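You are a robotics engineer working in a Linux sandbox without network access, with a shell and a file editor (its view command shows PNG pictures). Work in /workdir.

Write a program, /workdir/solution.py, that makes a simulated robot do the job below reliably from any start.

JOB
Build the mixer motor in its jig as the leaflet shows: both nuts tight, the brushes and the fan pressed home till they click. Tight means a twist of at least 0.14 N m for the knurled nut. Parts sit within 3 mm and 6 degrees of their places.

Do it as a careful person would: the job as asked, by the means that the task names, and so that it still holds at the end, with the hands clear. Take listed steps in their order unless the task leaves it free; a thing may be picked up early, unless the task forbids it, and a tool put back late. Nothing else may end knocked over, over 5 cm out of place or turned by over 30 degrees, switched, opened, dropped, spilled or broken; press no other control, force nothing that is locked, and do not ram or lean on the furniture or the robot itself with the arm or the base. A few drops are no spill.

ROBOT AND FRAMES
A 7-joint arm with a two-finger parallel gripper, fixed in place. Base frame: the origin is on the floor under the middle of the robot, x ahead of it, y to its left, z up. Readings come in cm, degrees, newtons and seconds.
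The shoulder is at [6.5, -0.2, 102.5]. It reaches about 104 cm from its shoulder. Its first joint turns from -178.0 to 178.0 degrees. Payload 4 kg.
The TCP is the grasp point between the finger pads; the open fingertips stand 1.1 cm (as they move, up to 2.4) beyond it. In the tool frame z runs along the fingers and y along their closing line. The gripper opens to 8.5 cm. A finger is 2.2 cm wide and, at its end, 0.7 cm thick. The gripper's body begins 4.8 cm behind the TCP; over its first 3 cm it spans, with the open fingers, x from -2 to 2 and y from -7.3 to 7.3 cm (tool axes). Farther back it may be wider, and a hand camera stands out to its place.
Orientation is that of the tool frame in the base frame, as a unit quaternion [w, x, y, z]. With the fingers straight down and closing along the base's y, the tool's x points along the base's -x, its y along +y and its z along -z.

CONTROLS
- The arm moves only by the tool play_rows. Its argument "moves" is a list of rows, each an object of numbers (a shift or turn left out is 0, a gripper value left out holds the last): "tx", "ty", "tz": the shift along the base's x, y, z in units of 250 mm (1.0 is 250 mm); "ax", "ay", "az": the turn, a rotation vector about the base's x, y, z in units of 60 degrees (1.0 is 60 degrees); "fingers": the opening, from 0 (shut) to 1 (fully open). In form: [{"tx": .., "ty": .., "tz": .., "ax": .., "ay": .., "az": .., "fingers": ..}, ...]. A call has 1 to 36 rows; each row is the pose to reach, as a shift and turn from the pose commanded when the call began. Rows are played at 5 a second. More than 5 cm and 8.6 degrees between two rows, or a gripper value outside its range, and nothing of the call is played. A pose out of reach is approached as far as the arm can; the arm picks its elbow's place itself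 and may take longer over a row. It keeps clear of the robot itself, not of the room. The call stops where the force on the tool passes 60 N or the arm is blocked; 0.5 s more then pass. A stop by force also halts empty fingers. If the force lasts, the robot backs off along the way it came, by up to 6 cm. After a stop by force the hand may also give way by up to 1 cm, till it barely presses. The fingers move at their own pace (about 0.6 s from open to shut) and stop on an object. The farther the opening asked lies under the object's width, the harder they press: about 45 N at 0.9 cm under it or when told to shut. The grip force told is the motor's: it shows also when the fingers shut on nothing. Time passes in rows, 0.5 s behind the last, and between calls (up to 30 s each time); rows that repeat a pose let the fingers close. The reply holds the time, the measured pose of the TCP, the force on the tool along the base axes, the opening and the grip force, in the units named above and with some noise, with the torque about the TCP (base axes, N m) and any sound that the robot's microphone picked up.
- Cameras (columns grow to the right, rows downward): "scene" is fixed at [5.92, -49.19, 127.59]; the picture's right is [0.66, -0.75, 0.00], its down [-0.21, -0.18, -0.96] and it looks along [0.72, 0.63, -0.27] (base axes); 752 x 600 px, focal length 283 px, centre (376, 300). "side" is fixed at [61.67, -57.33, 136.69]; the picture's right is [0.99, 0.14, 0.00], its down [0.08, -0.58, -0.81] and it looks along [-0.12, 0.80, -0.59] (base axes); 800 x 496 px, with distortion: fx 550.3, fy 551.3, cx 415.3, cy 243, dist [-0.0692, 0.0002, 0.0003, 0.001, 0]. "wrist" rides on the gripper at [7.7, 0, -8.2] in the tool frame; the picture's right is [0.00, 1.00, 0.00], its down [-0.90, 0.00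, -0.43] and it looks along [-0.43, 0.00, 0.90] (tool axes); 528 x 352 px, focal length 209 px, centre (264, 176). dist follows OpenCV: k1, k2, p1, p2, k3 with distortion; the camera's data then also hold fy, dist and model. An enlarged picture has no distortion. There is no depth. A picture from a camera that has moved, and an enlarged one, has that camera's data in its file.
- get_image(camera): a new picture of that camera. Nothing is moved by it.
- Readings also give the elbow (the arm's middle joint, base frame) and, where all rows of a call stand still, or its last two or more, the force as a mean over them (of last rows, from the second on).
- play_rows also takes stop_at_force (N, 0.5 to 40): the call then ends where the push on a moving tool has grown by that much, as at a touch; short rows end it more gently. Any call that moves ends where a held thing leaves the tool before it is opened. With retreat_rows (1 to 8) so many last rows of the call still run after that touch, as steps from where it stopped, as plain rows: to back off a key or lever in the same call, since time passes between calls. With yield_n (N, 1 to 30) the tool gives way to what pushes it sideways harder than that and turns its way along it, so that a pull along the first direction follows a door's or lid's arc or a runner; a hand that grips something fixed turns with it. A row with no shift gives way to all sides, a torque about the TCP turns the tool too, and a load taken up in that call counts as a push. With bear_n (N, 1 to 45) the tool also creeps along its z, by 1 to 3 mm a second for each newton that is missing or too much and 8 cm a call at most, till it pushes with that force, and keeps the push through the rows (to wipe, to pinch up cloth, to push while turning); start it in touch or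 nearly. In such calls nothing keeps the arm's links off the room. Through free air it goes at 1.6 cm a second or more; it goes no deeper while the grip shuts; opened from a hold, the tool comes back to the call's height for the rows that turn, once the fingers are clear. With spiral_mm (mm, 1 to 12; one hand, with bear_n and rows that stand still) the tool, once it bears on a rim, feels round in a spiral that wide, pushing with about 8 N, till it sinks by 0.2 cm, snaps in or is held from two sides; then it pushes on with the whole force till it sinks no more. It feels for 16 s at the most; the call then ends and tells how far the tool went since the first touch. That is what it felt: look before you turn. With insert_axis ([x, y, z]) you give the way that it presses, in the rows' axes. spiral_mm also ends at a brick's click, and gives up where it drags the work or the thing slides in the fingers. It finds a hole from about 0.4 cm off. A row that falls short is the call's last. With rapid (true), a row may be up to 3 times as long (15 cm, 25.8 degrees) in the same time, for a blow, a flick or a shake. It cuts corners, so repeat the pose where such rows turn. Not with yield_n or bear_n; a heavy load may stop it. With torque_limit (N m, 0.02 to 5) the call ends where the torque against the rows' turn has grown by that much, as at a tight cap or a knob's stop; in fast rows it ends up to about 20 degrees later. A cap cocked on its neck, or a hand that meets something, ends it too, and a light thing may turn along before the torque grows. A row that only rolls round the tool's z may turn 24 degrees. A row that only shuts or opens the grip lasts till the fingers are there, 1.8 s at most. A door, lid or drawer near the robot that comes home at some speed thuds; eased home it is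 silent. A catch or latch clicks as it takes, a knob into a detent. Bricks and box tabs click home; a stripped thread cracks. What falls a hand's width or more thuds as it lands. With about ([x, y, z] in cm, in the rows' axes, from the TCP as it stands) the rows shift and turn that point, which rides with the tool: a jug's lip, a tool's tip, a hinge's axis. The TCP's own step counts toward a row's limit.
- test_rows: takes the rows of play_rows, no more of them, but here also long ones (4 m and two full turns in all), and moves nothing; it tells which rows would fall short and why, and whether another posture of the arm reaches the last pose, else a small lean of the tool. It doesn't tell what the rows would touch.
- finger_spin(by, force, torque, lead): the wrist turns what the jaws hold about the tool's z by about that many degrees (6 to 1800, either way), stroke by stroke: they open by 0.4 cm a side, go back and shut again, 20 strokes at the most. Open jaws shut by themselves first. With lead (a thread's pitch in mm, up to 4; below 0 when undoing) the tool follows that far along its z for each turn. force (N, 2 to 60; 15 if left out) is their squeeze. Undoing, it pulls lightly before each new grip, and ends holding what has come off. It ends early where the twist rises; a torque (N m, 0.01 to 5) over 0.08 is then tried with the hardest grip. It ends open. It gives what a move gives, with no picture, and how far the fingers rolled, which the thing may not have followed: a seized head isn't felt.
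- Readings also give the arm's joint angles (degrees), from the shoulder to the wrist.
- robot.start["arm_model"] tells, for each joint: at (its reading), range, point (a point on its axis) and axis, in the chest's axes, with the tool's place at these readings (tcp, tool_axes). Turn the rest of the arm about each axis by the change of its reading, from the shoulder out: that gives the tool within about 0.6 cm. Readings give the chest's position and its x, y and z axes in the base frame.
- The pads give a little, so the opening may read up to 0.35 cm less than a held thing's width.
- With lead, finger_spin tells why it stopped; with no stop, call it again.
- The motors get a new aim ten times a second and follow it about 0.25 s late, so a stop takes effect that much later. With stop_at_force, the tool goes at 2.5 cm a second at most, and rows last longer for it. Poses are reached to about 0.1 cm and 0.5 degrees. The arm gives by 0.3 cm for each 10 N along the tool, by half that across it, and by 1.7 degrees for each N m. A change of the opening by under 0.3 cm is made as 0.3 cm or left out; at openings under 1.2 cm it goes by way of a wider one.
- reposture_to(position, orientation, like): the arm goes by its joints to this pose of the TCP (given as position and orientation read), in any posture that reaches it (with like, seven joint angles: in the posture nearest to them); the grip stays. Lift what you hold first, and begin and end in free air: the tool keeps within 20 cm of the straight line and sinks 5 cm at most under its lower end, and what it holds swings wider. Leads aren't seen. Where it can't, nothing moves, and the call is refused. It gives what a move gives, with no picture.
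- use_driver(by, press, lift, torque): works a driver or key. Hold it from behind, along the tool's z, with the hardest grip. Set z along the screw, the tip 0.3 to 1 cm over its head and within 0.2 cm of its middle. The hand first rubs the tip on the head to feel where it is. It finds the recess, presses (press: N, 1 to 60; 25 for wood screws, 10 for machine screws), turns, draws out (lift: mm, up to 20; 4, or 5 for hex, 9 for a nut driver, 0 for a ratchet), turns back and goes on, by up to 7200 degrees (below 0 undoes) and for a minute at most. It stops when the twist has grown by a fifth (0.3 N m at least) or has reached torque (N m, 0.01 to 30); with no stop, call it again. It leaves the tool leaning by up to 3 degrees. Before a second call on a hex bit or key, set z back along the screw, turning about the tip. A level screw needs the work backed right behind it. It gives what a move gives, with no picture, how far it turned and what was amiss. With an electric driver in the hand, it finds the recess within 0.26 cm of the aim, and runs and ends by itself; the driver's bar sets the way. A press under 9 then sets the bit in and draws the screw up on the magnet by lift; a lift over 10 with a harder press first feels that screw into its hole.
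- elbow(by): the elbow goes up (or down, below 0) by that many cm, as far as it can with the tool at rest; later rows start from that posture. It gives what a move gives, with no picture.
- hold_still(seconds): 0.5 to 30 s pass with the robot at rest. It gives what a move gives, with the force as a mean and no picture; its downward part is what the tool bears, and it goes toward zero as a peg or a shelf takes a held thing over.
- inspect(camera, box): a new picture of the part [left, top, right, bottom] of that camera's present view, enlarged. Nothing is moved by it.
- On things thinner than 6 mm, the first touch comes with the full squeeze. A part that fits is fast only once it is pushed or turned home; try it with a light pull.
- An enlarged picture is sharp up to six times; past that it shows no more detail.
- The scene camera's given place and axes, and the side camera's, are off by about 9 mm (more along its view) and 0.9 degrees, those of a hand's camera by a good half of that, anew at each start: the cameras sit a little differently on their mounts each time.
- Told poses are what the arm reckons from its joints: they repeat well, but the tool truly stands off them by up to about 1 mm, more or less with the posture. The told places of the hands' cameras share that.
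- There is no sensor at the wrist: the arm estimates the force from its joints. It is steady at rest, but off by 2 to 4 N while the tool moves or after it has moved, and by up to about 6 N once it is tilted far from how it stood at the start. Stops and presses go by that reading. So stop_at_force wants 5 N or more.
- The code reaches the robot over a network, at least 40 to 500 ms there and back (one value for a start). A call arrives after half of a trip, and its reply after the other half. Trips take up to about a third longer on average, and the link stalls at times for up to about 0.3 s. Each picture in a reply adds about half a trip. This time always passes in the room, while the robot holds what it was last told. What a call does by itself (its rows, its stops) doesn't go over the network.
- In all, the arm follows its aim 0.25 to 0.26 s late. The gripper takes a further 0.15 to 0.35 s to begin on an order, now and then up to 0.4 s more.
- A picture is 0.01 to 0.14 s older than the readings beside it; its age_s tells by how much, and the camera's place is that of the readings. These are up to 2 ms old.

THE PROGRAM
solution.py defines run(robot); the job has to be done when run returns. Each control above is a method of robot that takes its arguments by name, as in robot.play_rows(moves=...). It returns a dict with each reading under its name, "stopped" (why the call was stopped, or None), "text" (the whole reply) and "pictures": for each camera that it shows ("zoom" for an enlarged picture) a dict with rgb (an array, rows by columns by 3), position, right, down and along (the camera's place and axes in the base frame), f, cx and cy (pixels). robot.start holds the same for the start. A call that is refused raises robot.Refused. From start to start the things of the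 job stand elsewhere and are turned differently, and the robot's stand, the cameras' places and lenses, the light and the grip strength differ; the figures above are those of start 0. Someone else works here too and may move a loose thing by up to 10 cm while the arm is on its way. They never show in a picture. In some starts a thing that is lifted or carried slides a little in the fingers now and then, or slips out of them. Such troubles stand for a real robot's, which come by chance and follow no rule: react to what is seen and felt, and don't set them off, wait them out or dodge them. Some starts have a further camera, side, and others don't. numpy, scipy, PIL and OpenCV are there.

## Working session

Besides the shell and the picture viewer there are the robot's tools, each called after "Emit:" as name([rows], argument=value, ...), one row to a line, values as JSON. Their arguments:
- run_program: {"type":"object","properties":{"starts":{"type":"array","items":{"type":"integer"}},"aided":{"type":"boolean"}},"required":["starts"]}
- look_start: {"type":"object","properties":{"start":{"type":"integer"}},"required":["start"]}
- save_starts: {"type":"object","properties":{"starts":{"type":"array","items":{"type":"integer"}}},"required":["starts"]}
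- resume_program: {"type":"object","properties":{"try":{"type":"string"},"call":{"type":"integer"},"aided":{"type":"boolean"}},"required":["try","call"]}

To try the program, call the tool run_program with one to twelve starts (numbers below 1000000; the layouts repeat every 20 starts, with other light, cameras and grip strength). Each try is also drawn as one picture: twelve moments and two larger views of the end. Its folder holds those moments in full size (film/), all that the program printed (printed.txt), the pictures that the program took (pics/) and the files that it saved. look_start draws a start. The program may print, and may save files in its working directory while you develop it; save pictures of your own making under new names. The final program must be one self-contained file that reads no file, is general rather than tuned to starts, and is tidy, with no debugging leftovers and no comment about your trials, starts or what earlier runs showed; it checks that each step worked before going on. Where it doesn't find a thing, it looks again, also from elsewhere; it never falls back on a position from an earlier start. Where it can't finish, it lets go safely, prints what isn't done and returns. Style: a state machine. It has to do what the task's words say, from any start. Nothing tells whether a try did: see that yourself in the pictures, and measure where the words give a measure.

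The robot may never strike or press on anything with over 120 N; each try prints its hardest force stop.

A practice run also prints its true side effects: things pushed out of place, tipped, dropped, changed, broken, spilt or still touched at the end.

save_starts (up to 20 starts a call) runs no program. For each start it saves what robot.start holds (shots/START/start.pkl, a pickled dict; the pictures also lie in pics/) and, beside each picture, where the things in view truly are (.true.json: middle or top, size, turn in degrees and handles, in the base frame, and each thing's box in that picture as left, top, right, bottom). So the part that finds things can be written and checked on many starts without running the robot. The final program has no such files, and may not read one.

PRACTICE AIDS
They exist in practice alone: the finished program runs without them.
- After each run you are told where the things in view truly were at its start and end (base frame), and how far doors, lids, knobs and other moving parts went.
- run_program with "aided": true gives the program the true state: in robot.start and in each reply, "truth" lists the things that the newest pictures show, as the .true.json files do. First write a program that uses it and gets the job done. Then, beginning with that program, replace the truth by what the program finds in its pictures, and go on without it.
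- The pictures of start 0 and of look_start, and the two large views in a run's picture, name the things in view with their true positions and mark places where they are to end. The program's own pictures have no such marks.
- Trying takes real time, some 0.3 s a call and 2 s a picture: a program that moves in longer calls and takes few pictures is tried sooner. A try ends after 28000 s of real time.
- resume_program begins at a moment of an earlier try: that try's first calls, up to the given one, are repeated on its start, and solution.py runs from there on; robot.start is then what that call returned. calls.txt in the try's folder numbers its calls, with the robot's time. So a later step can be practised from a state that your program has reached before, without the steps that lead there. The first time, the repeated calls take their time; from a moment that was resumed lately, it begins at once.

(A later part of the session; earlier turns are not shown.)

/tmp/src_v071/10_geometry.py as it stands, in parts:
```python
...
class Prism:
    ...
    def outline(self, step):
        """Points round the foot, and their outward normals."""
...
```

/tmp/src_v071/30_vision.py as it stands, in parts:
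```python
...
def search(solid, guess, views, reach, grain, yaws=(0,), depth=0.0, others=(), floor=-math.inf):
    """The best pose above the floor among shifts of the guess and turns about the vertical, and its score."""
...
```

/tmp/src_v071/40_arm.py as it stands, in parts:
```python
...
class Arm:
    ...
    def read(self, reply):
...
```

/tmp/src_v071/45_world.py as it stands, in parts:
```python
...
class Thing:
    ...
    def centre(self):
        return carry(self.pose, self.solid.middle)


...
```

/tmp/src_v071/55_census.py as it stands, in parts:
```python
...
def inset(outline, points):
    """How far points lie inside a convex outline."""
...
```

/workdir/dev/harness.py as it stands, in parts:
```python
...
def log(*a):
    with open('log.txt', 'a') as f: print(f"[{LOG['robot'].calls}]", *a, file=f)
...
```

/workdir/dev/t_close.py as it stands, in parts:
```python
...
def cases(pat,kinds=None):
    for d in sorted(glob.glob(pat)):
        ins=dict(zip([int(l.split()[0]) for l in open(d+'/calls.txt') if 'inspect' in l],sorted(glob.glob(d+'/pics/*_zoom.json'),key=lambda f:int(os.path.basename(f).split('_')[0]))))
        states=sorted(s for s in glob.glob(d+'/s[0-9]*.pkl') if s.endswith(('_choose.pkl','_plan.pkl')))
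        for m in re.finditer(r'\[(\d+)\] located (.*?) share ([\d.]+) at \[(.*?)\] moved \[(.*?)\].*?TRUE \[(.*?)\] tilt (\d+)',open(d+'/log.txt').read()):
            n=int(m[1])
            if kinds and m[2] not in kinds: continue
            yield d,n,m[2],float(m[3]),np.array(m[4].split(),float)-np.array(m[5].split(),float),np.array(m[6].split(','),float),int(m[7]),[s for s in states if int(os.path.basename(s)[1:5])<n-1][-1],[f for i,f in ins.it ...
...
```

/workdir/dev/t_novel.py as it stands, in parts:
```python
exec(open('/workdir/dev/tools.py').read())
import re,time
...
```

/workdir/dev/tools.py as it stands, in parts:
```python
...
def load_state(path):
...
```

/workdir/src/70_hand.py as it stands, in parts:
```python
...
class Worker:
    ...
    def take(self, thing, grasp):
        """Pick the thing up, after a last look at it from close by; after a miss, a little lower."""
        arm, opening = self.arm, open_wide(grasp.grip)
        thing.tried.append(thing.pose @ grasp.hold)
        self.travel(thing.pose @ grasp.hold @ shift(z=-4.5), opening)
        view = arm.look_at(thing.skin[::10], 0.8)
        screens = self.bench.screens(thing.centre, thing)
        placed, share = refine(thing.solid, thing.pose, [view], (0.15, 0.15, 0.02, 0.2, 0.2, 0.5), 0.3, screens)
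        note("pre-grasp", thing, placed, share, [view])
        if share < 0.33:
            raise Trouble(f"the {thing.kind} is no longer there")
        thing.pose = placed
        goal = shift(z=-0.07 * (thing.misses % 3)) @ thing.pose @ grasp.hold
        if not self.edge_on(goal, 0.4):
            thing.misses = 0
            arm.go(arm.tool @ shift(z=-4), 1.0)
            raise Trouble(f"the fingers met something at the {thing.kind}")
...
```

Emit:
run_program(starts=[360,362,365,366,367,368,369,370,374,377])

```text
start 360: the program ran to its end; ended at 1953 s after 959 calls; force stops 0; side effects: none; picture: runs/072_start360/film.png
truly, at the start (base frame, cm): lower bracket middle [65.4, 28.6, 80.3], turned -40.0 degrees; sealed bearing middle [48.6, 6.5, 73.7], turned -92.0 degrees; mixer armature middle [45.2, 65.8, 73.8], turned 61.0 degrees; air baffle middle [43.6, 53.8, 72.8], turned 18.0 degrees; field coil middle [53.5, 39.3, 75.6], turned -100.0 degrees; upper bracket middle [41.6, 28.5, 73.7], turned -44.0 degrees; sealed bearing middle [48.4, 0.5, 73.7], turned -92.0 degrees; spacer sleeve middle [65.8, 19.4, 74.1], turned -167.0 degrees; spacer sleeve middle [57.8, 27.0, 74.1], turned -179.0 degrees; knurled nut middle [77.9, -7.8, 72.8], turned -47.0 degrees; carbon brush middle [65.5, 6.0, 72.7], turned -93.0 degrees; knurled nut middle [48.3, -12.9, 72.8], turned 24.0 degrees; carbon brush middle [62.4, -4.5, 72.7], turned -75.0 degrees; cooling fan middle [57.1, -10.6, 72.8], turned 50.0 degrees; parts board middle [44.9, 0.6, 73.0], turned -92.0 degrees
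truly, at the end (base frame, cm): lower bracket middle [49.8, 25.0, 81.3], turned -90.0 degrees; sealed bearing middle [49.8, 25.0, 75.1], turned -55.0 degrees; mixer armature middle [49.8, 25.0, 82.6], turned -38.0 degrees; air baffle middle [49.8, 25.1, 77.5], turned 90.0 degrees; field coil middle [49.8, 25.1, 80.9], turned -90.0 degrees; upper bracket middle [49.8, 25.0, 86.9], turned -90.0 degrees; sealed bearing middle [49.8, 25.0, 88.9], turned -63.0 degrees; spacer sleeve middle [49.7, 21.1, 85.5], turned -126.0 degrees; spacer sleeve middle [49.8, 28.9, 85.5], turned -148.0 degrees; knurled nut middle [49.8, 21.1, 89.0], turned -59.0 degrees; carbon brush middle [46.5, 25.1, 86.0], turned -90.0 degrees; knurled nut middle [49.8, 28.9, 89.0], turned 59.0 degrees; carbon brush middle [53.1, 25.0, 86.0], turned 90.0 degrees; cooling fan middle [49.8, 25.0, 90.9], turned 120.0 degrees; parts board middle [44.9, 0.6, 73.0], turned -92.0 degrees
done 14 None the part slipped out of the fingers

start 362: the program ran to its end; ended at 1476 s after 735 calls; force stops 0; side effects: none; picture: runs/072_start362/film.png
truly, at the start (base frame, cm): lower bracket middle [8.2, 80.3, 80.3], turned -126.0 degrees; sealed bearing middle [44.1, 33.1, 73.7], turned -34.0 degrees; mixer armature middle [30.6, 62.4, 73.8], turned -123.0 degrees; air baffle middle [2.5, 67.0, 72.8], turned -34.0 degrees; field coil middle [19.9, 60.4, 75.6], turned 147.0 degrees; upper bracket middle [48.3, 54.6, 73.7], turned -106.0 degrees; sealed bearing middle [49.1, 29.8, 73.7], turned -34.0 degrees; spacer sleeve middle [47.8, 26.2, 74.9], turned 175.0 degrees; spacer sleeve middle [26.1, 40.5, 72.6], turned -44.0 degrees; knurled nut middle [39.6, 50.5, 72.8], turned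 -28.0 degrees; carbon brush middle [51.3, 40.3, 72.7], turned -22.0 degrees; knurled nut middle [21.4, 44.7, 72.8], turned 73.0 degrees; carbon brush middle [58.5, 34.2, 72.7], turned -47.0 degrees; cooling fan middle [66.4, 33.2, 72.8], turned 58.0 degrees; drilled block middle [14.7, 71.3, 73.2], turned -45.0 degrees
truly, at the end (base frame, cm): lower bracket middle [31.7, 45.8, 81.3], turned 134.0 degrees; mixer armature middle [31.7, 45.8, 82.6], turned 135.0 degrees; air baffle middle [31.7, 45.8, 77.5], turned -46.0 degrees; field coil middle [31.7, 45.8, 80.9], turned 134.0 degrees; upper bracket middle [31.7, 45.8, 86.9], turned -46.0 degrees; spacer sleeve middle [28.9, 48.6, 85.5], turned -113.0 degrees; spacer sleeve middle [34.4, 43.1, 85.5], turned -109.0 degrees; knurled nut middle [34.4, 43.0, 89.0], turned -20.0 degrees; carbon brush middle [34.0, 48.1, 86.0], turned 134.0 degrees; knurled nut middle [28.9, 48.6, 89.0], turned 65.0 degrees; carbon brush middle [29.4, 43.5, 86.0], turned -45.0 degrees; cooling fan middle [31.7, 45.8, 90.9], turned 135.0 degrees; parts board middle [47.1, 26.8, 73.0], turned -34.0 degrees
done 14 None None

start 365: the program ran to its end; ended at 2552 s after 1348 calls; force stops 0; side effects: mix brush0 on the floor; picture: runs/072_start365/film.png
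truly, at the start (base frame, cm): lower bracket middle [41.2, 60.5, 80.3], turned 128.0 degrees; sealed bearing middle [50.1, 28.8, 73.7], turned -54.0 degrees; mixer armature middle [25.2, 64.6, 73.8], turned -149.0 degrees; air baffle middle [30.4, 52.4, 72.8], turned 67.0 degrees; field coil middle [22.7, 40.9, 75.6], turned 92.0 degrees; upper bracket middle [58.4, 34.6, 73.7], turned -72.0 degrees; sealed bearing middle [53.6, 23.9, 73.7], turned -54.0 degrees; spacer sleeve middle [69.1, 35.5, 74.1], turned -17.0 degrees; spacer sleeve middle [59.3, 6.3, 74.1], turned 33.0 degrees; knurled nut middle [59.9, 11.6, 72.8], turned -49.0 degrees; carbon brush middle [69.3, 30.8, 72.7], turned -53.0 degrees; knurled nut middle [60.5, 44.1, 72.8], turned 42.0 degrees; carbon brush middle [70.2, 20.6, 72.7], turned -33.0 degrees; cooling fan middle [43.0, 47.6, 72.8], turned -117.0 degrees; drilled block middle [18.4, 60.9, 73.2], turned -16.0 degrees
truly, at the end (base frame, cm): lower bracket middle [38.7, 38.8, 81.3], turned 134.0 degrees; sealed bearing middle [38.7, 38.8, 75.1], turned -29.0 degrees; mixer armature middle [38.7, 38.7, 82.6], turned -140.0 degrees; air baffle middle [38.8, 38.7, 77.5], turned 134.0 degrees; field coil middle [38.8, 38.7, 80.9], turned -46.0 degrees; upper bracket middle [38.8, 38.7, 86.9], turned -46.0 degrees; sealed bearing middle [38.7, 38.7, 88.9], turned -21.0 degrees; spacer sleeve middle [36.0, 41.5, 85.5], turned 57.0 degrees; spacer sleeve middle [41.5, 35.9, 85.5], turned 130.0 degrees; knurled nut middle [41.5, 36.0, 89.0], turned 20.0 degrees; carbon brush middle [55.9, -1.9, 0.7], turned 55.0 degrees; knurled nut middle [36.0, 41.6, 89.0], turned 117.0 degrees; carbon brush middle [36.4, 36.4, 86.0], turned -45.0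 degrees; cooling fan middle [43.0, 47.6, 72.8], turned -117.0 degrees
done 12 None no brush is to be found

start 366: the program ran to its end; ended at 1767 s after 699 calls; force stops 0; side effects: none; picture: runs/072_start366/film.png
truly, at the start (base frame, cm): lower bracket middle [51.7, 51.0, 80.3], turned 38.0 degrees; sealed bearing middle [50.7, 26.3, 73.7], turned -45.0 degrees; air baffle middle [25.2, 52.2, 72.8], turned -85.0 degrees; field coil middle [43.9, 59.5, 75.6], turned -121.0 degrees; upper bracket middle [60.9, 38.3, 73.7], turned 24.0 degrees; sealed bearing middle [55.0, 22.1, 73.7], turned -45.0 degrees; spacer sleeve middle [68.4, 22.0, 74.1], turned 166.0 degrees; spacer sleeve middle [52.7, 43.0, 74.1], turned -78.0 degrees; knurled nut middle [33.2, 31.5, 72.8], turned 120.0 degrees; carbon brush middle [60.0, 25.7, 72.7], turned -17.0 degrees; knurled nut middle [46.7, 23.8, 73.6], turned 60.0 degrees; carbon brush middle [72.1, 27.7, 72.7], turned -17.0 degrees; cooling fan middle [75.5, 24.0, 72.8], turned 123.0 degrees; parts board middle [52.5, 19.6, 73.0], turned -45.0 degrees
truly, at the end (base frame, cm): lower bracket middle [38.7, 38.8, 81.3], turned -46.0 degrees; mixer armature middle [38.7, 38.8, 82.7], turned -135.0 degrees; air baffle middle [38.7, 38.8, 77.5], turned -46.0 degrees; field coil middle [38.8, 38.8, 80.9], turned -46.0 degrees; upper bracket middle [38.7, 38.8, 86.9], turned 134.0 degrees; spacer sleeve middle [36.0, 41.6, 85.5], turned -109.0 degrees; spacer sleeve middle [41.5, 36.0, 85.5], turned -139.0 degrees; knurled nut middle [41.5, 36.0, 89.0], turned 92.0 degrees; carbon brush middle [41.1, 41.1, 86.0], turned 134.0 degrees; knurled nut middle [36.0, 41.6, 89.0], turned 109.0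 degrees; carbon brush middle [36.4, 36.5, 86.0], turned -45.0 degrees; cooling fan middle [38.8, 38.8, 90.9], turned 75.0 degrees; parts board middle [52.5, 19.7, 73.0], turned -45.0 degrees
done 14 None None

start 367: the program ran to its end; ended at 1673 s after 736 calls; force stops 0; side effects: none; picture: runs/072_start367/film.png
truly, at the start (base frame, cm): lower bracket middle [4.7, 64.7, 80.3], turned -94.0 degrees; sealed bearing middle [47.7, 32.4, 73.7], turned -55.0 degrees; mixer armature middle [20.5, 44.4, 74.0], turned 89.0 degrees; air baffle middle [21.8, 37.9, 72.8], turned -51.0 degrees; field coil middle [33.0, 61.1, 75.6], turned -35.0 degrees; upper bracket middle [44.0, 51.4, 73.7], turned 61.0 degrees; sealed bearing middle [51.2, 27.5, 73.7], turned -55.0 degrees; spacer sleeve middle [41.5, 62.5, 74.1], turned -147.0 degrees; spacer sleeve middle [27.5, 53.6, 74.1], turned 175.0 degrees; knurled nut middle [66.8, 29.7, 72.8], turned -134.0 degrees; carbon brush middle [61.9, 38.6, 72.7], turned -67.0 degrees; knurled nut middle [54.0, 50.0, 72.8], turned 119.0 degrees; carbon brush middle [63.0, 19.9, 72.7], turned -54.0 degrees; cooling fan middle [40.5, 29.1, 73.9], turned -82.0 degrees; drilled block middle [18.2, 67.7, 73.2], turned -45.0 degrees
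truly, at the end (base frame, cm): lower bracket middle [35.2, 42.3, 81.3], turned 134.0 degrees; sealed bearing middle [35.2, 42.3, 75.1], turned -62.0 degrees; mixer armature middle [35.2, 42.3, 82.6], turned -136.0 degrees; air baffle middle [35.2, 42.3, 77.5], turned -46.0 degrees; field coil middle [35.2, 42.3, 80.9], turned -46.0 degrees; upper bracket middle [35.2, 42.3, 86.9], turned 134.0 degrees; sealed bearing middle [35.2, 42.3, 88.8], turned -11.0 degrees; spacer sleeve middle [32.5, 45.1, 85.5], turned -103.0 degrees; spacer sleeve middle [37.9, 39.5, 85.5], turned -149.0 degrees; knurled nut middle [32.5, 45.1, 89.0], turned -81.0 degrees; carbon brush middle [37.6, 44.6, 86.0], turned 134.0 degrees; knurled nut middle [37.9, 39.5, 89.0], turned 125.0 degrees; carbon brush middle [32.8, 40.1, 86.0], turned -46.0 degrees; cooling fan middle [35.2, 42.3, 90.9], turned -45.0 degrees; parts board middle [48.3, 25.4, 73.0], turned -55.0 degrees
done 14 None None

start 368: the program ran to its end; ended at 1664 s after 803 calls; force stops 0; side effects: none; picture: runs/072_start368/film.png
truly, at the start (base frame, cm): lower bracket middle [67.3, 32.8, 80.3], turned 66.0 degrees; sealed bearing middle [54.1, 25.2, 73.7], turned -42.0 degrees; mixer armature middle [31.3, 41.8, 73.8], turned 136.0 degrees; air baffle middle [23.4, 46.7, 72.8], turned 72.0 degrees; field coil middle [38.5, 57.3, 75.6], turned -97.0 degrees; upper bracket middle [58.9, 45.0, 73.7], turned 142.0 degrees; sealed bearing middle [58.6, 21.2, 73.7], turned -42.0 degrees; spacer sleeve middle [64.7, 5.1, 74.1], turned 125.0 degrees; spacer sleeve middle [33.1, 29.8, 74.1], turned 123.0 degrees; knurled nut middle [51.4, 39.7, 72.8], turned -162.0 degrees; carbon brush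 middle [67.1, 23.2, 72.7], turned -45.0 degrees; knurled nut middle [39.3, 24.4, 72.8], turned -134.0 degrees; carbon brush middle [73.3, 28.0, 72.7], turned -22.0 degrees; cooling fan middle [76.2, 22.5, 72.8], turned -167.0 degrees; drilled block middle [25.3, 60.7, 73.2], turned -45.0 degrees
truly, at the end (base frame, cm): lower bracket middle [42.3, 35.2, 81.3], turned 136.0 degrees; sealed bearing middle [42.3, 35.2, 75.1], turned -26.0 degrees; mixer armature middle [42.3, 35.2, 82.6], turned 46.0 degrees; air baffle middle [42.3, 35.2, 77.5], turned -45.0 degrees; field coil middle [42.3, 35.3, 80.9], turned 136.0 degrees; upper bracket middle [42.3, 35.2, 86.9], turned 136.0 degrees; sealed bearing middle [42.3, 35.2, 88.9], turned -18.0 degrees; spacer sleeve middle [45.1, 32.5, 85.5], turned 106.0 degrees; spacer sleeve middle [39.5, 37.9, 85.5], turned 30.0 degrees; knurled nut middle [45.1, 32.5, 89.0], turned -144.0 degrees; carbon brush middle [40.0, 32.8, 86.0], turned -44.0 degrees; knurled nut middle [39.5, 38.0, 89.0], turned -71.0 degrees; carbon brush middle [44.6, 37.6, 86.0], turned 136.0 degrees; cooling fan middle [42.3, 35.2, 90.9], turned -75.0 degrees; parts board middle [56.3, 18.6, 73.0], turned -42.0 degrees
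done 14 None the brush has slid in the fingers

start 369: the program ran to its end; ended at 1797 s after 825 calls; force stops 0; side effects: none; picture: runs/072_start369/film.png
truly, at the start (base frame, cm): lower bracket middle [39.7, 67.7, 80.3], turned 36.0 degrees; sealed bearing middle [57.1, 35.2, 73.7], turned -45.0 degrees; mixer armature middle [42.8, 78.6, 73.8], turned -137.0 degrees; air baffle middle [14.6, 68.1, 72.8], turned -74.0 degrees; field coil middle [50.4, 58.1, 75.6], turned -127.0 degrees; upper bracket middle [65.4, 39.9, 73.7], turned 37.0 degrees; sealed bearing middle [61.4, 31.0, 73.7], turned -45.0 degrees; spacer sleeve middle [55.1, 51.1, 74.1], turned -122.0 degrees; spacer sleeve middle [38.6, 41.2, 74.1], turned 107.0 degrees; knurled nut middle [68.0, 20.3, 72.8], turned 55.0 degrees; carbon brush middle [70.5, 33.8, 72.7], turned -45.0 degrees; knurled nut middle [41.0, 37.9, 72.8], turned 68.0 degrees; carbon brush middle [74.1, 30.2, 72.7], turned -45.0 degrees; cooling fan middle [70.4, 29.7, 73.6], turned -109.0 degrees; parts board middle [58.9, 28.5, 73.0], turned -45.0 degrees
truly, at the end (base frame, cm): lower bracket middle [45.8, 45.8, 81.3], turned -46.0 degrees; sealed bearing middle [45.8, 45.8, 75.1], turned -34.0 degrees; mixer armature middle [45.8, 45.9, 82.7], turned 169.0 degrees; air baffle middle [45.8, 45.9, 77.5], turned -46.0 degrees; field coil middle [45.8, 45.8, 80.9], turned -46.0 degrees; upper bracket middle [45.8, 45.9, 86.9], turned 134.0 degrees; sealed bearing middle [45.8, 45.9, 88.9], turned -29.0 degrees; spacer sleeve middle [43.1, 48.7, 85.5], turned -64.0 degrees; spacer sleeve middle [48.5, 43.1, 85.5], turned 9.0 degrees; knurled nut middle [43.1, 48.6, 89.0], turned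 178.0 degrees; carbon brush middle [48.2, 48.2, 86.0], turned 134.0 degrees; knurled nut middle [48.5, 43.0, 89.0], turned 43.0 degrees; carbon brush middle [43.4, 43.6, 86.0], turned -46.0 degrees; cooling fan middle [45.8, 45.9, 90.9], turned 16.0 degrees; parts board middle [58.9, 28.5, 73.0], turned -45.0 degrees
done 14 None the brush is not where it was seen

start 370: the program ran to its end; ended at 1637 s after 801 calls; force stops 0; side effects: none; picture: runs/072_start370/film.png
truly, at the start (base frame, cm): lower bracket middle [13.7, 54.1, 80.3], turned 123.0 degrees; sealed bearing middle [50.8, 28.0, 73.7], turned -44.0 degrees; mixer armature middle [29.7, 55.7, 73.8], turned 24.0 degrees; air baffle middle [44.6, 57.7, 72.8], turned -158.0 degrees; field coil middle [27.4, 48.7, 75.6], turned -52.0 degrees; upper bracket middle [69.2, 10.9, 73.7], turned -19.0 degrees; sealed bearing middle [55.2, 23.8, 73.7], turned -44.0 degrees; spacer sleeve middle [36.8, 31.1, 74.1], turned 99.0 degrees; spacer sleeve middle [48.0, 50.2, 74.1], turned 116.0 degrees; knurled nut middle [70.6, 31.8, 72.8], turned -82.0 degrees; carbon brush middle [59.0, 33.4, 72.7], turned -24.0 degrees; knurled nut middle [53.6, 18.3, 73.6], turned 49.0 degrees; carbon brush middle [63.6, 31.4, 72.7], turned -24.0 degrees; cooling fan middle [62.4, 35.3, 72.8], turned -26.0 degrees; parts board middle [52.8, 21.3, 73.0], turned -44.0 degrees
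truly, at the end (base frame, cm): lower bracket middle [38.7, 38.8, 81.3], turned 135.0 degrees; sealed bearing middle [38.7, 38.8, 75.1], turned -47.0 degrees; mixer armature middle [38.7, 38.8, 82.7], turned -154.0 degrees; air baffle middle [38.8, 38.7, 77.5], turned -46.0 degrees; field coil middle [38.7, 38.7, 80.9], turned -46.0 degrees; upper bracket middle [38.7, 38.7, 86.9], turned 135.0 degrees; sealed bearing middle [38.7, 38.7, 88.9], turned -10.0 degrees; spacer sleeve middle [36.0, 41.5, 85.5], turned 98.0 degrees; spacer sleeve middle [41.5, 36.0, 85.5], turned 170.0 degrees; knurled nut middle [41.4, 36.0, 89.0], turned -28.0 degrees; carbon brush middle [36.4, 36.4, 86.0], turned -45.0 degrees; knurled nut middle [36.0, 41.6, 89.0], turned 108.0 degrees; carbon brush middle [41.1, 41.0, 86.0], turned 135.0 degrees; cooling fan middle [38.7, 38.7, 90.9], turned -45.0 degrees; parts board middle [52.8, 21.3, 73.0], turned -44.0 degrees
done 14 None the upper bracket is not where it was seen

start 374: the program ran to its end; ended at 1451 s after 645 calls; force stops 0; side effects: none; picture: runs/072_start374/film.png
truly, at the start (base frame, cm): lower bracket middle [24.0, 75.3, 80.3], turned 118.0 degrees; sealed bearing middle [37.7, 37.7, 73.7], turned -45.0 degrees; mixer armature middle [31.7, 66.0, 73.8], turned -167.0 degrees; air baffle middle [2.8, 68.3, 72.8], turned -51.0 degrees; field coil middle [15.5, 58.4, 75.6], turned 47.0 degrees; upper bracket middle [46.0, 52.8, 73.7], turned 31.0 degrees; sealed bearing middle [41.9, 33.4, 73.7], turned -45.0 degrees; spacer sleeve middle [49.2, 60.3, 74.1], turned -53.0 degrees; spacer sleeve middle [17.7, 46.2, 74.1], turned -175.0 degrees; knurled nut middle [16.0, 50.3, 72.8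], turned -50.0 degrees; carbon brush middle [47.6, 39.3, 72.7], turned -13.0 degrees; knurled nut middle [35.4, 53.7, 72.8], turned 157.0 degrees; carbon brush middle [53.2, 39.0, 72.7], turned -44.0 degrees; cooling fan middle [58.0, 23.7, 72.8], turned 4.0 degrees; drilled block middle [11.1, 74.8, 73.2], turned -45.0 degrees
truly, at the end (base frame, cm): lower bracket middle [28.1, 49.4, 81.3], turned 134.0 degrees; sealed bearing middle [28.1, 49.4, 75.1], turned -22.0 degrees; mixer armature middle [28.1, 49.4, 82.6], turned 135.0 degrees; air baffle middle [28.2, 49.3, 77.5], turned -46.0 degrees; field coil middle [28.2, 49.4, 80.9], turned 134.0 degrees; upper bracket middle [28.1, 49.3, 86.9], turned 135.0 degrees; sealed bearing middle [28.1, 49.4, 88.9], turned 1.0 degrees; spacer sleeve middle [30.9, 46.6, 85.5], turned -15.0 degrees; spacer sleeve middle [25.4, 52.1, 85.5], turned -148.0 degrees; knurled nut middle [30.8, 46.6, 89.0], turned -32.0 degrees; carbon brush middle [25.8, 47.0, 86.0], turned -45.0 degrees; knurled nut middle [25.4, 52.2, 89.0], turned 176.0 degrees; carbon brush middle [30.4, 51.6, 86.0], turned 135.0 degrees; cooling fan middle [28.1, 49.4, 90.9], turned 75.0 degrees; parts board middle [39.5, 31.0, 73.0], turned -45.0 degrees
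done 14 None None

start 377: the program ran to its end; ended at 1597 s after 676 calls; force stops 0; side effects: none; picture: runs/072_start377/film.png
truly, at the start (base frame, cm): lower bracket middle [24.7, 54.8, 80.3], turned 172.0 degrees; sealed bearing middle [50.0, 36.0, 73.7], turned -50.0 degrees; mixer armature middle [31.9, 81.8, 73.8], turned 67.0 degrees; air baffle middle [43.1, 67.3, 72.8], turned -167.0 degrees; field coil middle [8.1, 75.0, 75.6], turned 20.0 degrees; upper bracket middle [48.1, 49.5, 73.7], turned 58.0 degrees; sealed bearing middle [53.9, 31.4, 73.7], turned -50.0 degrees; spacer sleeve middle [38.1, 36.3, 74.1], turned 49.0 degrees; spacer sleeve middle [71.2, 55.0, 74.1], turned 3.0 degrees; knurled nut middle [57.6, 21.7, 73.6], turned -21.0 degrees; carbon brush middle [56.1, 45.4, 72.7], turned -33.0 degrees; knurled nut middle [70.5, 22.4, 72.8], turned -51.0 degrees; carbon brush middle [61.8, 43.4, 72.7], turned -43.0 degrees; cooling fan middle [72.3, 29.2, 72.8], turned 135.0 degrees; drilled block middle [21.8, 71.3, 73.2], turned -45.0 degrees
truly, at the end (base frame, cm): lower bracket middle [38.7, 45.8, 81.3], turned 134.0 degrees; sealed bearing middle [38.7, 45.8, 75.1], turned -30.0 degrees; mixer armature middle [38.7, 45.8, 82.6], turned 101.0 degrees; air baffle middle [38.7, 45.8, 77.5], turned 134.0 degrees; field coil middle [38.8, 45.8, 80.9], turned -46.0 degrees; upper bracket middle [38.8, 45.8, 86.9], turned 134.0 degrees; sealed bearing middle [38.7, 45.8, 88.8], turned -38.0 degrees; spacer sleeve middle [36.0, 48.6, 85.5], turned 119.0 degrees; spacer sleeve middle [41.5, 43.0, 85.5], turned 81.0 degrees; knurled nut middle [36.0, 48.6, 89.0], turned 37.0 degrees; carbon brush middle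 [36.4, 43.5, 86.0], turned -46.0 degrees; knurled nut middle [41.5, 43.1, 89.0], turned 11.0 degrees; carbon brush middle [41.1, 48.1, 86.0], turned 135.0 degrees; cooling fan middle [38.7, 45.8, 90.9], turned -134.0 degrees; parts board middle [51.2, 29.1, 73.0], turned -50.0 degrees
done 14 None None
```

```bash
cd /workdir; for d in runs/072_*; do echo == $d; grep -h "TROUBLE\|LOST\|carbon w" $d/log.txt | cut -c1-150; done; echo; grep -H -A1 "LOST" runs/0[5-7]*/log.txt | grep LOST | wc -l; for f in runs/0[4-7]*/log.txt; do awk -v f=$f '/== /{s=$3" "$4" "$5} /LOST/{print f, s, $0}' $f; done | sed 's/runs.//; s/.log.txt//; s/width.*at=//; s/text=stopped in//; s/: the held.*heard=/ /' | cut -c1-120 | tail -70
```

```text
== runs/072_start360
[89] LOST width=0.00 asked=0.00 at=[62.33 31.09 92.23] text=stopped in row 6: the held thing left the tool; the commanded pose is now the measured one
[89] TROUBLE in pick: the part slipped out of the fingers 
[330] TROUBLE in pick: the armature is no longer there 
[335] TROUBLE in choose: the armature is not where it was seen 
[614] LOST width=0.95 asked=0.90 at=[59.98 13.62 95.5 ] text=stopped in row 22: the held thing left the tool; the commanded pose is now the measured o
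[614] TROUBLE in bring: the part slipped out of the fingers 
[769] carbon width=598.00
[821] carbon width=596.00
[866] LOST width=4.07 asked=4.10 at=[57.21  4.45 86.59] text=stopped in row 9: the held thing left the tool; the commanded pose is now the measured on
[866] TROUBLE in bring: the part slipped out of the fingers 
== runs/072_start362
[576] carbon width=602.00
[633] carbon width=594.00
== runs/072_start365
[195] TROUBLE in aim: the air baffle has slid in the fingers 
[229] LOST width=4.48 asked=4.50 at=[22.6  40.99 93.87] text=stopped in row 7: the held thing left the tool; the commanded pose is now the measured on
[229] TROUBLE in bring: the part slipped out of the fingers 
[623] carbon width=594.00
[625] LOST width=0.32 asked=0.40 at=[52.58 22.86 93.91] text=stopped in row 19: the held thing left the tool; the commanded pose is now the measured o
[625] TROUBLE in bring: the part slipped out of the fingers 
[689] TROUBLE in choose: the brush is not where it was seen 
[757] carbon width=594.00
[759] LOST width=0.48 asked=0.40 at=[69.42 19.6  93.6 ] text=stopped in row 9: the held thing left the tool; the commanded pose is now the measured on
[759] TROUBLE in bring: the part slipped out of the fingers 
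[830] carbon width=598.00
[989] TROUBLE in choose: the brush is not where it was seen 
[1111] TROUBLE in choose: the brush is not where it was seen 
[1290] TROUBLE in choose: the brush is not where it was seen 
== runs/072_start366
[527] carbon width=598.00
[606] carbon width=600.00
== runs/072_start367
[534] carbon width=582.00
[642] carbon width=594.00
== runs/072_start368
[225] TROUBLE in aim: the field coil has slid in the fingers 
[352] TROUBLE in aim: the upper bracket has slid in the fingers 
[441] LOST width=0.79 asked=0.90 at=[51.38 39.64 90.22] text=stopped in row 6: the held thing left the tool; the commanded pose is now the measured on
[441] TROUBLE in bring: the part slipped out of the fingers 
[637] carbon width=594.00
[641] TROUBLE in aim: the brush has slid in the fingers 
[701] carbon width=602.00
== runs/072_start369
[543] TROUBLE in pick: the fingers missed the brush 
[550] TROUBLE in choose: the brush is not where it was seen 
[640] carbon width=600.00
[725] carbon width=600.00
== runs/072_start370
[379] TROUBLE in pick: the upper bracket is no longer there 
[386] TROUBLE in choose: the upper bracket is not where it was seen 
[668] carbon width=606.00
[721] carbon width=606.00
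== runs/072_start374
[516] carbon width=606.00
[572] carbon width=610.00
== runs/072_start377
[537] carbon width=604.00
[591] carbon width=592.00

50
044_start35 insert lower bearing [245] LOST [32.1  39.34 79.11]  row 2 []
045_start30 set_down armature t=621 [319] LOST [31.32 54.89 78.36]  row 8 []
045_start30 bring upper bearing [542] LOST [54.24 25.1  96.65]  row 11 ['thud']
045_start34 bring nut t=1841 [622] LOST [16.15 50.19 92.99]  row 7 ['thud']
045_start35 bring lower bracket [88] LOST [27.62 55.48 95.79]  row 10 []
045_start43 pick brush t=1762 [573] LOST [58.51 36.31 78.75]  row 6 []
050_start38 pick lower bearing [126] LOST [51.87 26.52 77.5 ]  row 3 []
052_start107 bring field coil [263] LOST [32.99 61.19 89.63]  row 5 []
052_start114 set_down armature t=645 [267] LOST [18.09 65.25 78.13]  row 13 []
054_start200 bring brush t=2520 [609] LOST [60.82 11.5  87.99]  row 20 ['thud']
054_start205 set_down armature t=610 [255] LOST [37.56 57.09 77.68]  row 20 []
054_start205 bring nut t=1118 [500] LOST [59.37 43.14 91.65]  row 7 ['thud']
054_start205 bring nut t=1248 [632] LOST [47.94 32.17 98.33]  row 22 ['thud']
054_start209 bring lower bearing [127] LOST [51.52 40.03 95.09]  row 13 ['thud']
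054_start209 pick armature t=671 [327] LOST [39.75 80.47 79.58]  row 6 []
054_start209 pick armature t=1116 [608] LOST [53.31 78.54 79.04]  row 6 []
055_start220 bring field coil [382] LOST [56.43 32.77 89.37]  row 7 []
055_start223 set_down lower bracket [104] LOST [52.84 44.79 78.71]  row 7 []
055_start223 pick field coil [600] LOST [23.75 61.62 81.72]  row 6 []
055_start223 set_down nut t=2709 [2069] LOST [50.32 22.56 95.6 ]  row 13 ['thud']
057_start240 pick lower bracket [739] LOST [53.58 39.29 81.73]  row 6 ['thud', 'thud', 'thud', 'thud']
057_start243 pick lower bracket [2279] LOST [24.81 68.73 78.74]  row 6 ['thud', 'thud', 'thud', 'thud', 'thud']
059_start240 pick lower bracket [93] LOST [53.58 39.41 81.8 ]  row 6 []
059_start240 set_down lower bracket [235] LOST [39.18 43.48 80.41]  row 1 []
059_start243 set_down lower bracket [389] LOST [52.66 45.23 80.84]  row 27 ['thud']
059_start243 pick lower bracket [763] LOST [53.56 45.74 81.69]  row 6 ['thud', 'thud']
059_start248 set_down lower bracket [571] LOST [10.25 68.38 83.13]  row 5 ['thud']
059_start251 set_down lower bracket [319] LOST [11.17 65.44 84.38]  row 4 ['thud', 'thud']
060_start307 bring brush t=4960 [673] LOST [60.77 18.76 93.9 ]  row 11 ['thud']
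060_start314 bring field coil [219] LOST [15.55 58.47 96.65]  row 8 ['thud']
060_start314 pick field coil [314] LOST [19.7  60.41 79.52]  row 6 ['thud']
060_start314 set_down field coil [382] LOST [19.25 59.83 84.47]  row 4 ['thud']
060_start314 bring nut t=4196 [720] LOST [16.13 50.39 84.68]  row 4 []
060_start314 bring brush t=5132 [893] LOST [52.35 37.99 87.78]  row 6 ['thud']
061_start332 bring sleeve t=749 [355] LOST [45.85 32.58 98.88]  row 25 ['thud']
061_start332 bring upper bearing [524] LOST [44.76 34.37 96.62]  row 17 ['thud']
061_start335 pick air baffle [213] LOST [ 4.51 72.05 78.81]  row 6 []
061_start335 bring brush t=2847 [743] LOST [50.19 34.26 88.  ]  row 19 ['thud']
061_start335 bring brush t=7178 [1733] LOST [41.52 41.54 88.13]  row 25 ['thud']
061_start337 bring upper bracket [514] LOST [45.3  49.86 97.47]  row 18 ['thud']
061_start338 bring upper bracket [375] LOST [58.1  37.61 86.46]  row 5 []
061_start338 bring upper bracket [470] LOST [59.37 38.78 93.29]  row 8 ['thud']
061_start338 set_down upper bracket [5923] LOST [27.61 52.96 80.38]  row 4 ['thud']
061_start338 set_down upper bracket [6248] LOST [31.25 52.83 81.82]  row 4 ['thud']
061_start338 set_down upper bracket [6401] LOST [28.59 52.95 82.  ]  row 26 ['thud']
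061_start338 bring brush t=13922 [6703] LOST [65.6  17.13 93.98]  row 12 ['thud']
064_start337 set_down upper bracket [652] LOST [20.45 57.41 96.11]  row 8 ['thud', 'thud']
071_start343 bring lower bearing [159] LOST [45.97 38.19 89.47]  row 5 []
071_start344 bring lower bracket [118] LOST [33.74 37.84 95.2 ]  row 14 []
072_start360 pick lower bracket [89] LOST [62.33 31.09 92.23]  row 6 []
072_start360 bring nut t=1631 [614] LOST [59.98 13.62 95.5 ]  row 22 ['thud']
072_start360 bring fan t=2482 [866] LOST [57.21  4.45 86.59]  row 9 []
072_start365 bring field coil [229] LOST [22.6  40.99 93.87]  row 7 ['thud']
072_start365 bring brush t=2052 [625] LOST [52.58 22.86 93.91]  row 19 ['thud']
072_start365 bring brush t=2155 [759] LOST [69.42 19.6  93.6 ]  row 9 ['thud']
072_start368 bring nut t=738 [441] LOST [51.38 39.64 90.22]  row 6 ['thud']
```

```bash
cd /workdir && cat > /tmp/t16.py <<'E'
__name__='x'
exec(open('/workdir/dev/tools.py').read())
import re
load_chart=lambda *a: None
for f in sorted(glob.glob('runs/0[4-7]*/log.txt')):
    L=open(f).read().split('\n'); st=''
    for i,l in enumerate(L):
        if '== ' in l: st=l.split('== ')[1].split(' t=')[0]
        if 'LOST' in l and st.startswith('bring'):
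            at=np.array(re.search(r'at=\[(.*?)\]',l)[1].split(),float); kind=st.split(' ',1)[1].replace('lower bearing','bearing').replace('upper bearing','bearing')
            loc=[np.array(re.search(r' at \[(.*?)\]',m)[1].split(),float) for m in L[i:] if f'located {kind} share' in m and float(m.split('share ')[1][:4])>0.36][:3]
            pre=[np.array(re.search(r' at \[(.*?)\]',m)[1].split(),float) for m in L[:i] if f'pre-grasp' in m][-1]
            try:
                job=load_state(sorted(glob.glob(f[:-7]+'s*_bring.pkl'))[0][5:]); ins=inset(job.bench.outline,np.array([at[:2],job.jig.centre[:2]])).round()
            except Exception as e: ins=None
            print(f[5:17],kind,'h',round(at[2]-74.5),'gone',round(math.dist(pre[:2],at[:2])),'edge',ins,'bounce',[round(math.dist(p[:2],at[:2])) for p in loc])
job=load_state(sorted(glob.glob('runs/072_start365/s*_bring.pkl'))[0][5:]); print(job.bench.outline.round(), job.arm.shoulder)
E
python /tmp/t16.py
```

```text
045_start30/ bearing h 22 gone 2 edge [14. 13.] bounce [2]
045_start34/ nut h 18 gone 0 edge [ 5. 13.] bounce [0]
045_start35/ lower bracket h 21 gone 9 edge [22. 13.] bounce []
052_start107 field coil h 15 gone 0 edge [25. 13.] bounce []
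054_start200 brush h 13 gone 16 edge [24. 13.] bounce [12]
054_start205 nut h 17 gone 1 edge [25. 13.] bounce [32, 26, 26]
054_start205 nut h 24 gone 24 edge [15. 13.] bounce [34, 34, 34]
054_start209 bearing h 21 gone 7 edge [13. 13.] bounce [2]
055_start220 field coil h 15 gone 11 edge [19. 13.] bounce [8, 10]
060_start307 brush h 19 gone 3 edge [14. 13.] bounce []
060_start314 field coil h 22 gone 0 edge [10. 13.] bounce [9, 6]
060_start314 nut h 10 gone 0 edge [ 5. 13.] bounce [0]
060_start314 brush h 13 gone 1 edge [22. 13.] bounce [12, 1]
061_start332 sleeve h 24 gone 31 edge [13. 13.] bounce [5, 5, 27]
061_start332 bearing h 22 gone 16 edge [14. 13.] bounce [3]
061_start335 brush h 14 gone 13 edge [23. 13.] bounce [10, 8, 3]
061_start335 brush h 14 gone 10 edge [22. 13.] bounce [8]
061_start337 upper bracket h 23 gone 9 edge [20. 13.] bounce [1]
061_start338 upper bracket h 12 gone 0 edge [26. 13.] bounce [3, 2, 3]
061_start338 upper bracket h 19 gone 0 edge [27. 13.] bounce [2, 6, 13]
061_start338 brush h 19 gone 4 edge [16. 13.] bounce [10]
071_start343 bearing h 15 gone 1 edge [12. 13.] bounce [1, 6]
071_start344 lower bracket h 21 gone 19 edge [14. 13.] bounce [21, 20]
072_start360 nut h 21 gone 28 edge [23. 13.] bounce [1, 35, 35]
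072_start360 fan h 12 gone 15 edge [20. 13.] bounce [4]
072_start365 field coil h 19 gone 0 edge [ 3. 13.] bounce [11, 58]
072_start365 brush h 19 gone 18 edge [11. 13.] bounce [18, 16]
072_start365 brush h 19 gone 1 edge [21. 13.] bounce [5]
072_start368 nut h 16 gone 0 edge [22. 13.] bounce [19, 10, 23]
[[101.  25.]
 [ 94.  41.]
 [ 51.  88.]
 [ 50.  88.]
 [ 30.  96.]
 [  8.  98.]
 [  1.  98.]
 [-15.  82.]
 [-17.  80.]
 [-17.  79.]
 [-17.  76.]
 [-17.  76.]
 [-15.  74.]
 [ 75. -16.]
 [ 76. -17.]
 [ 79. -17.]
 [ 99.   3.]
 [101.   5.]] [  6.     0.   102.49]
```

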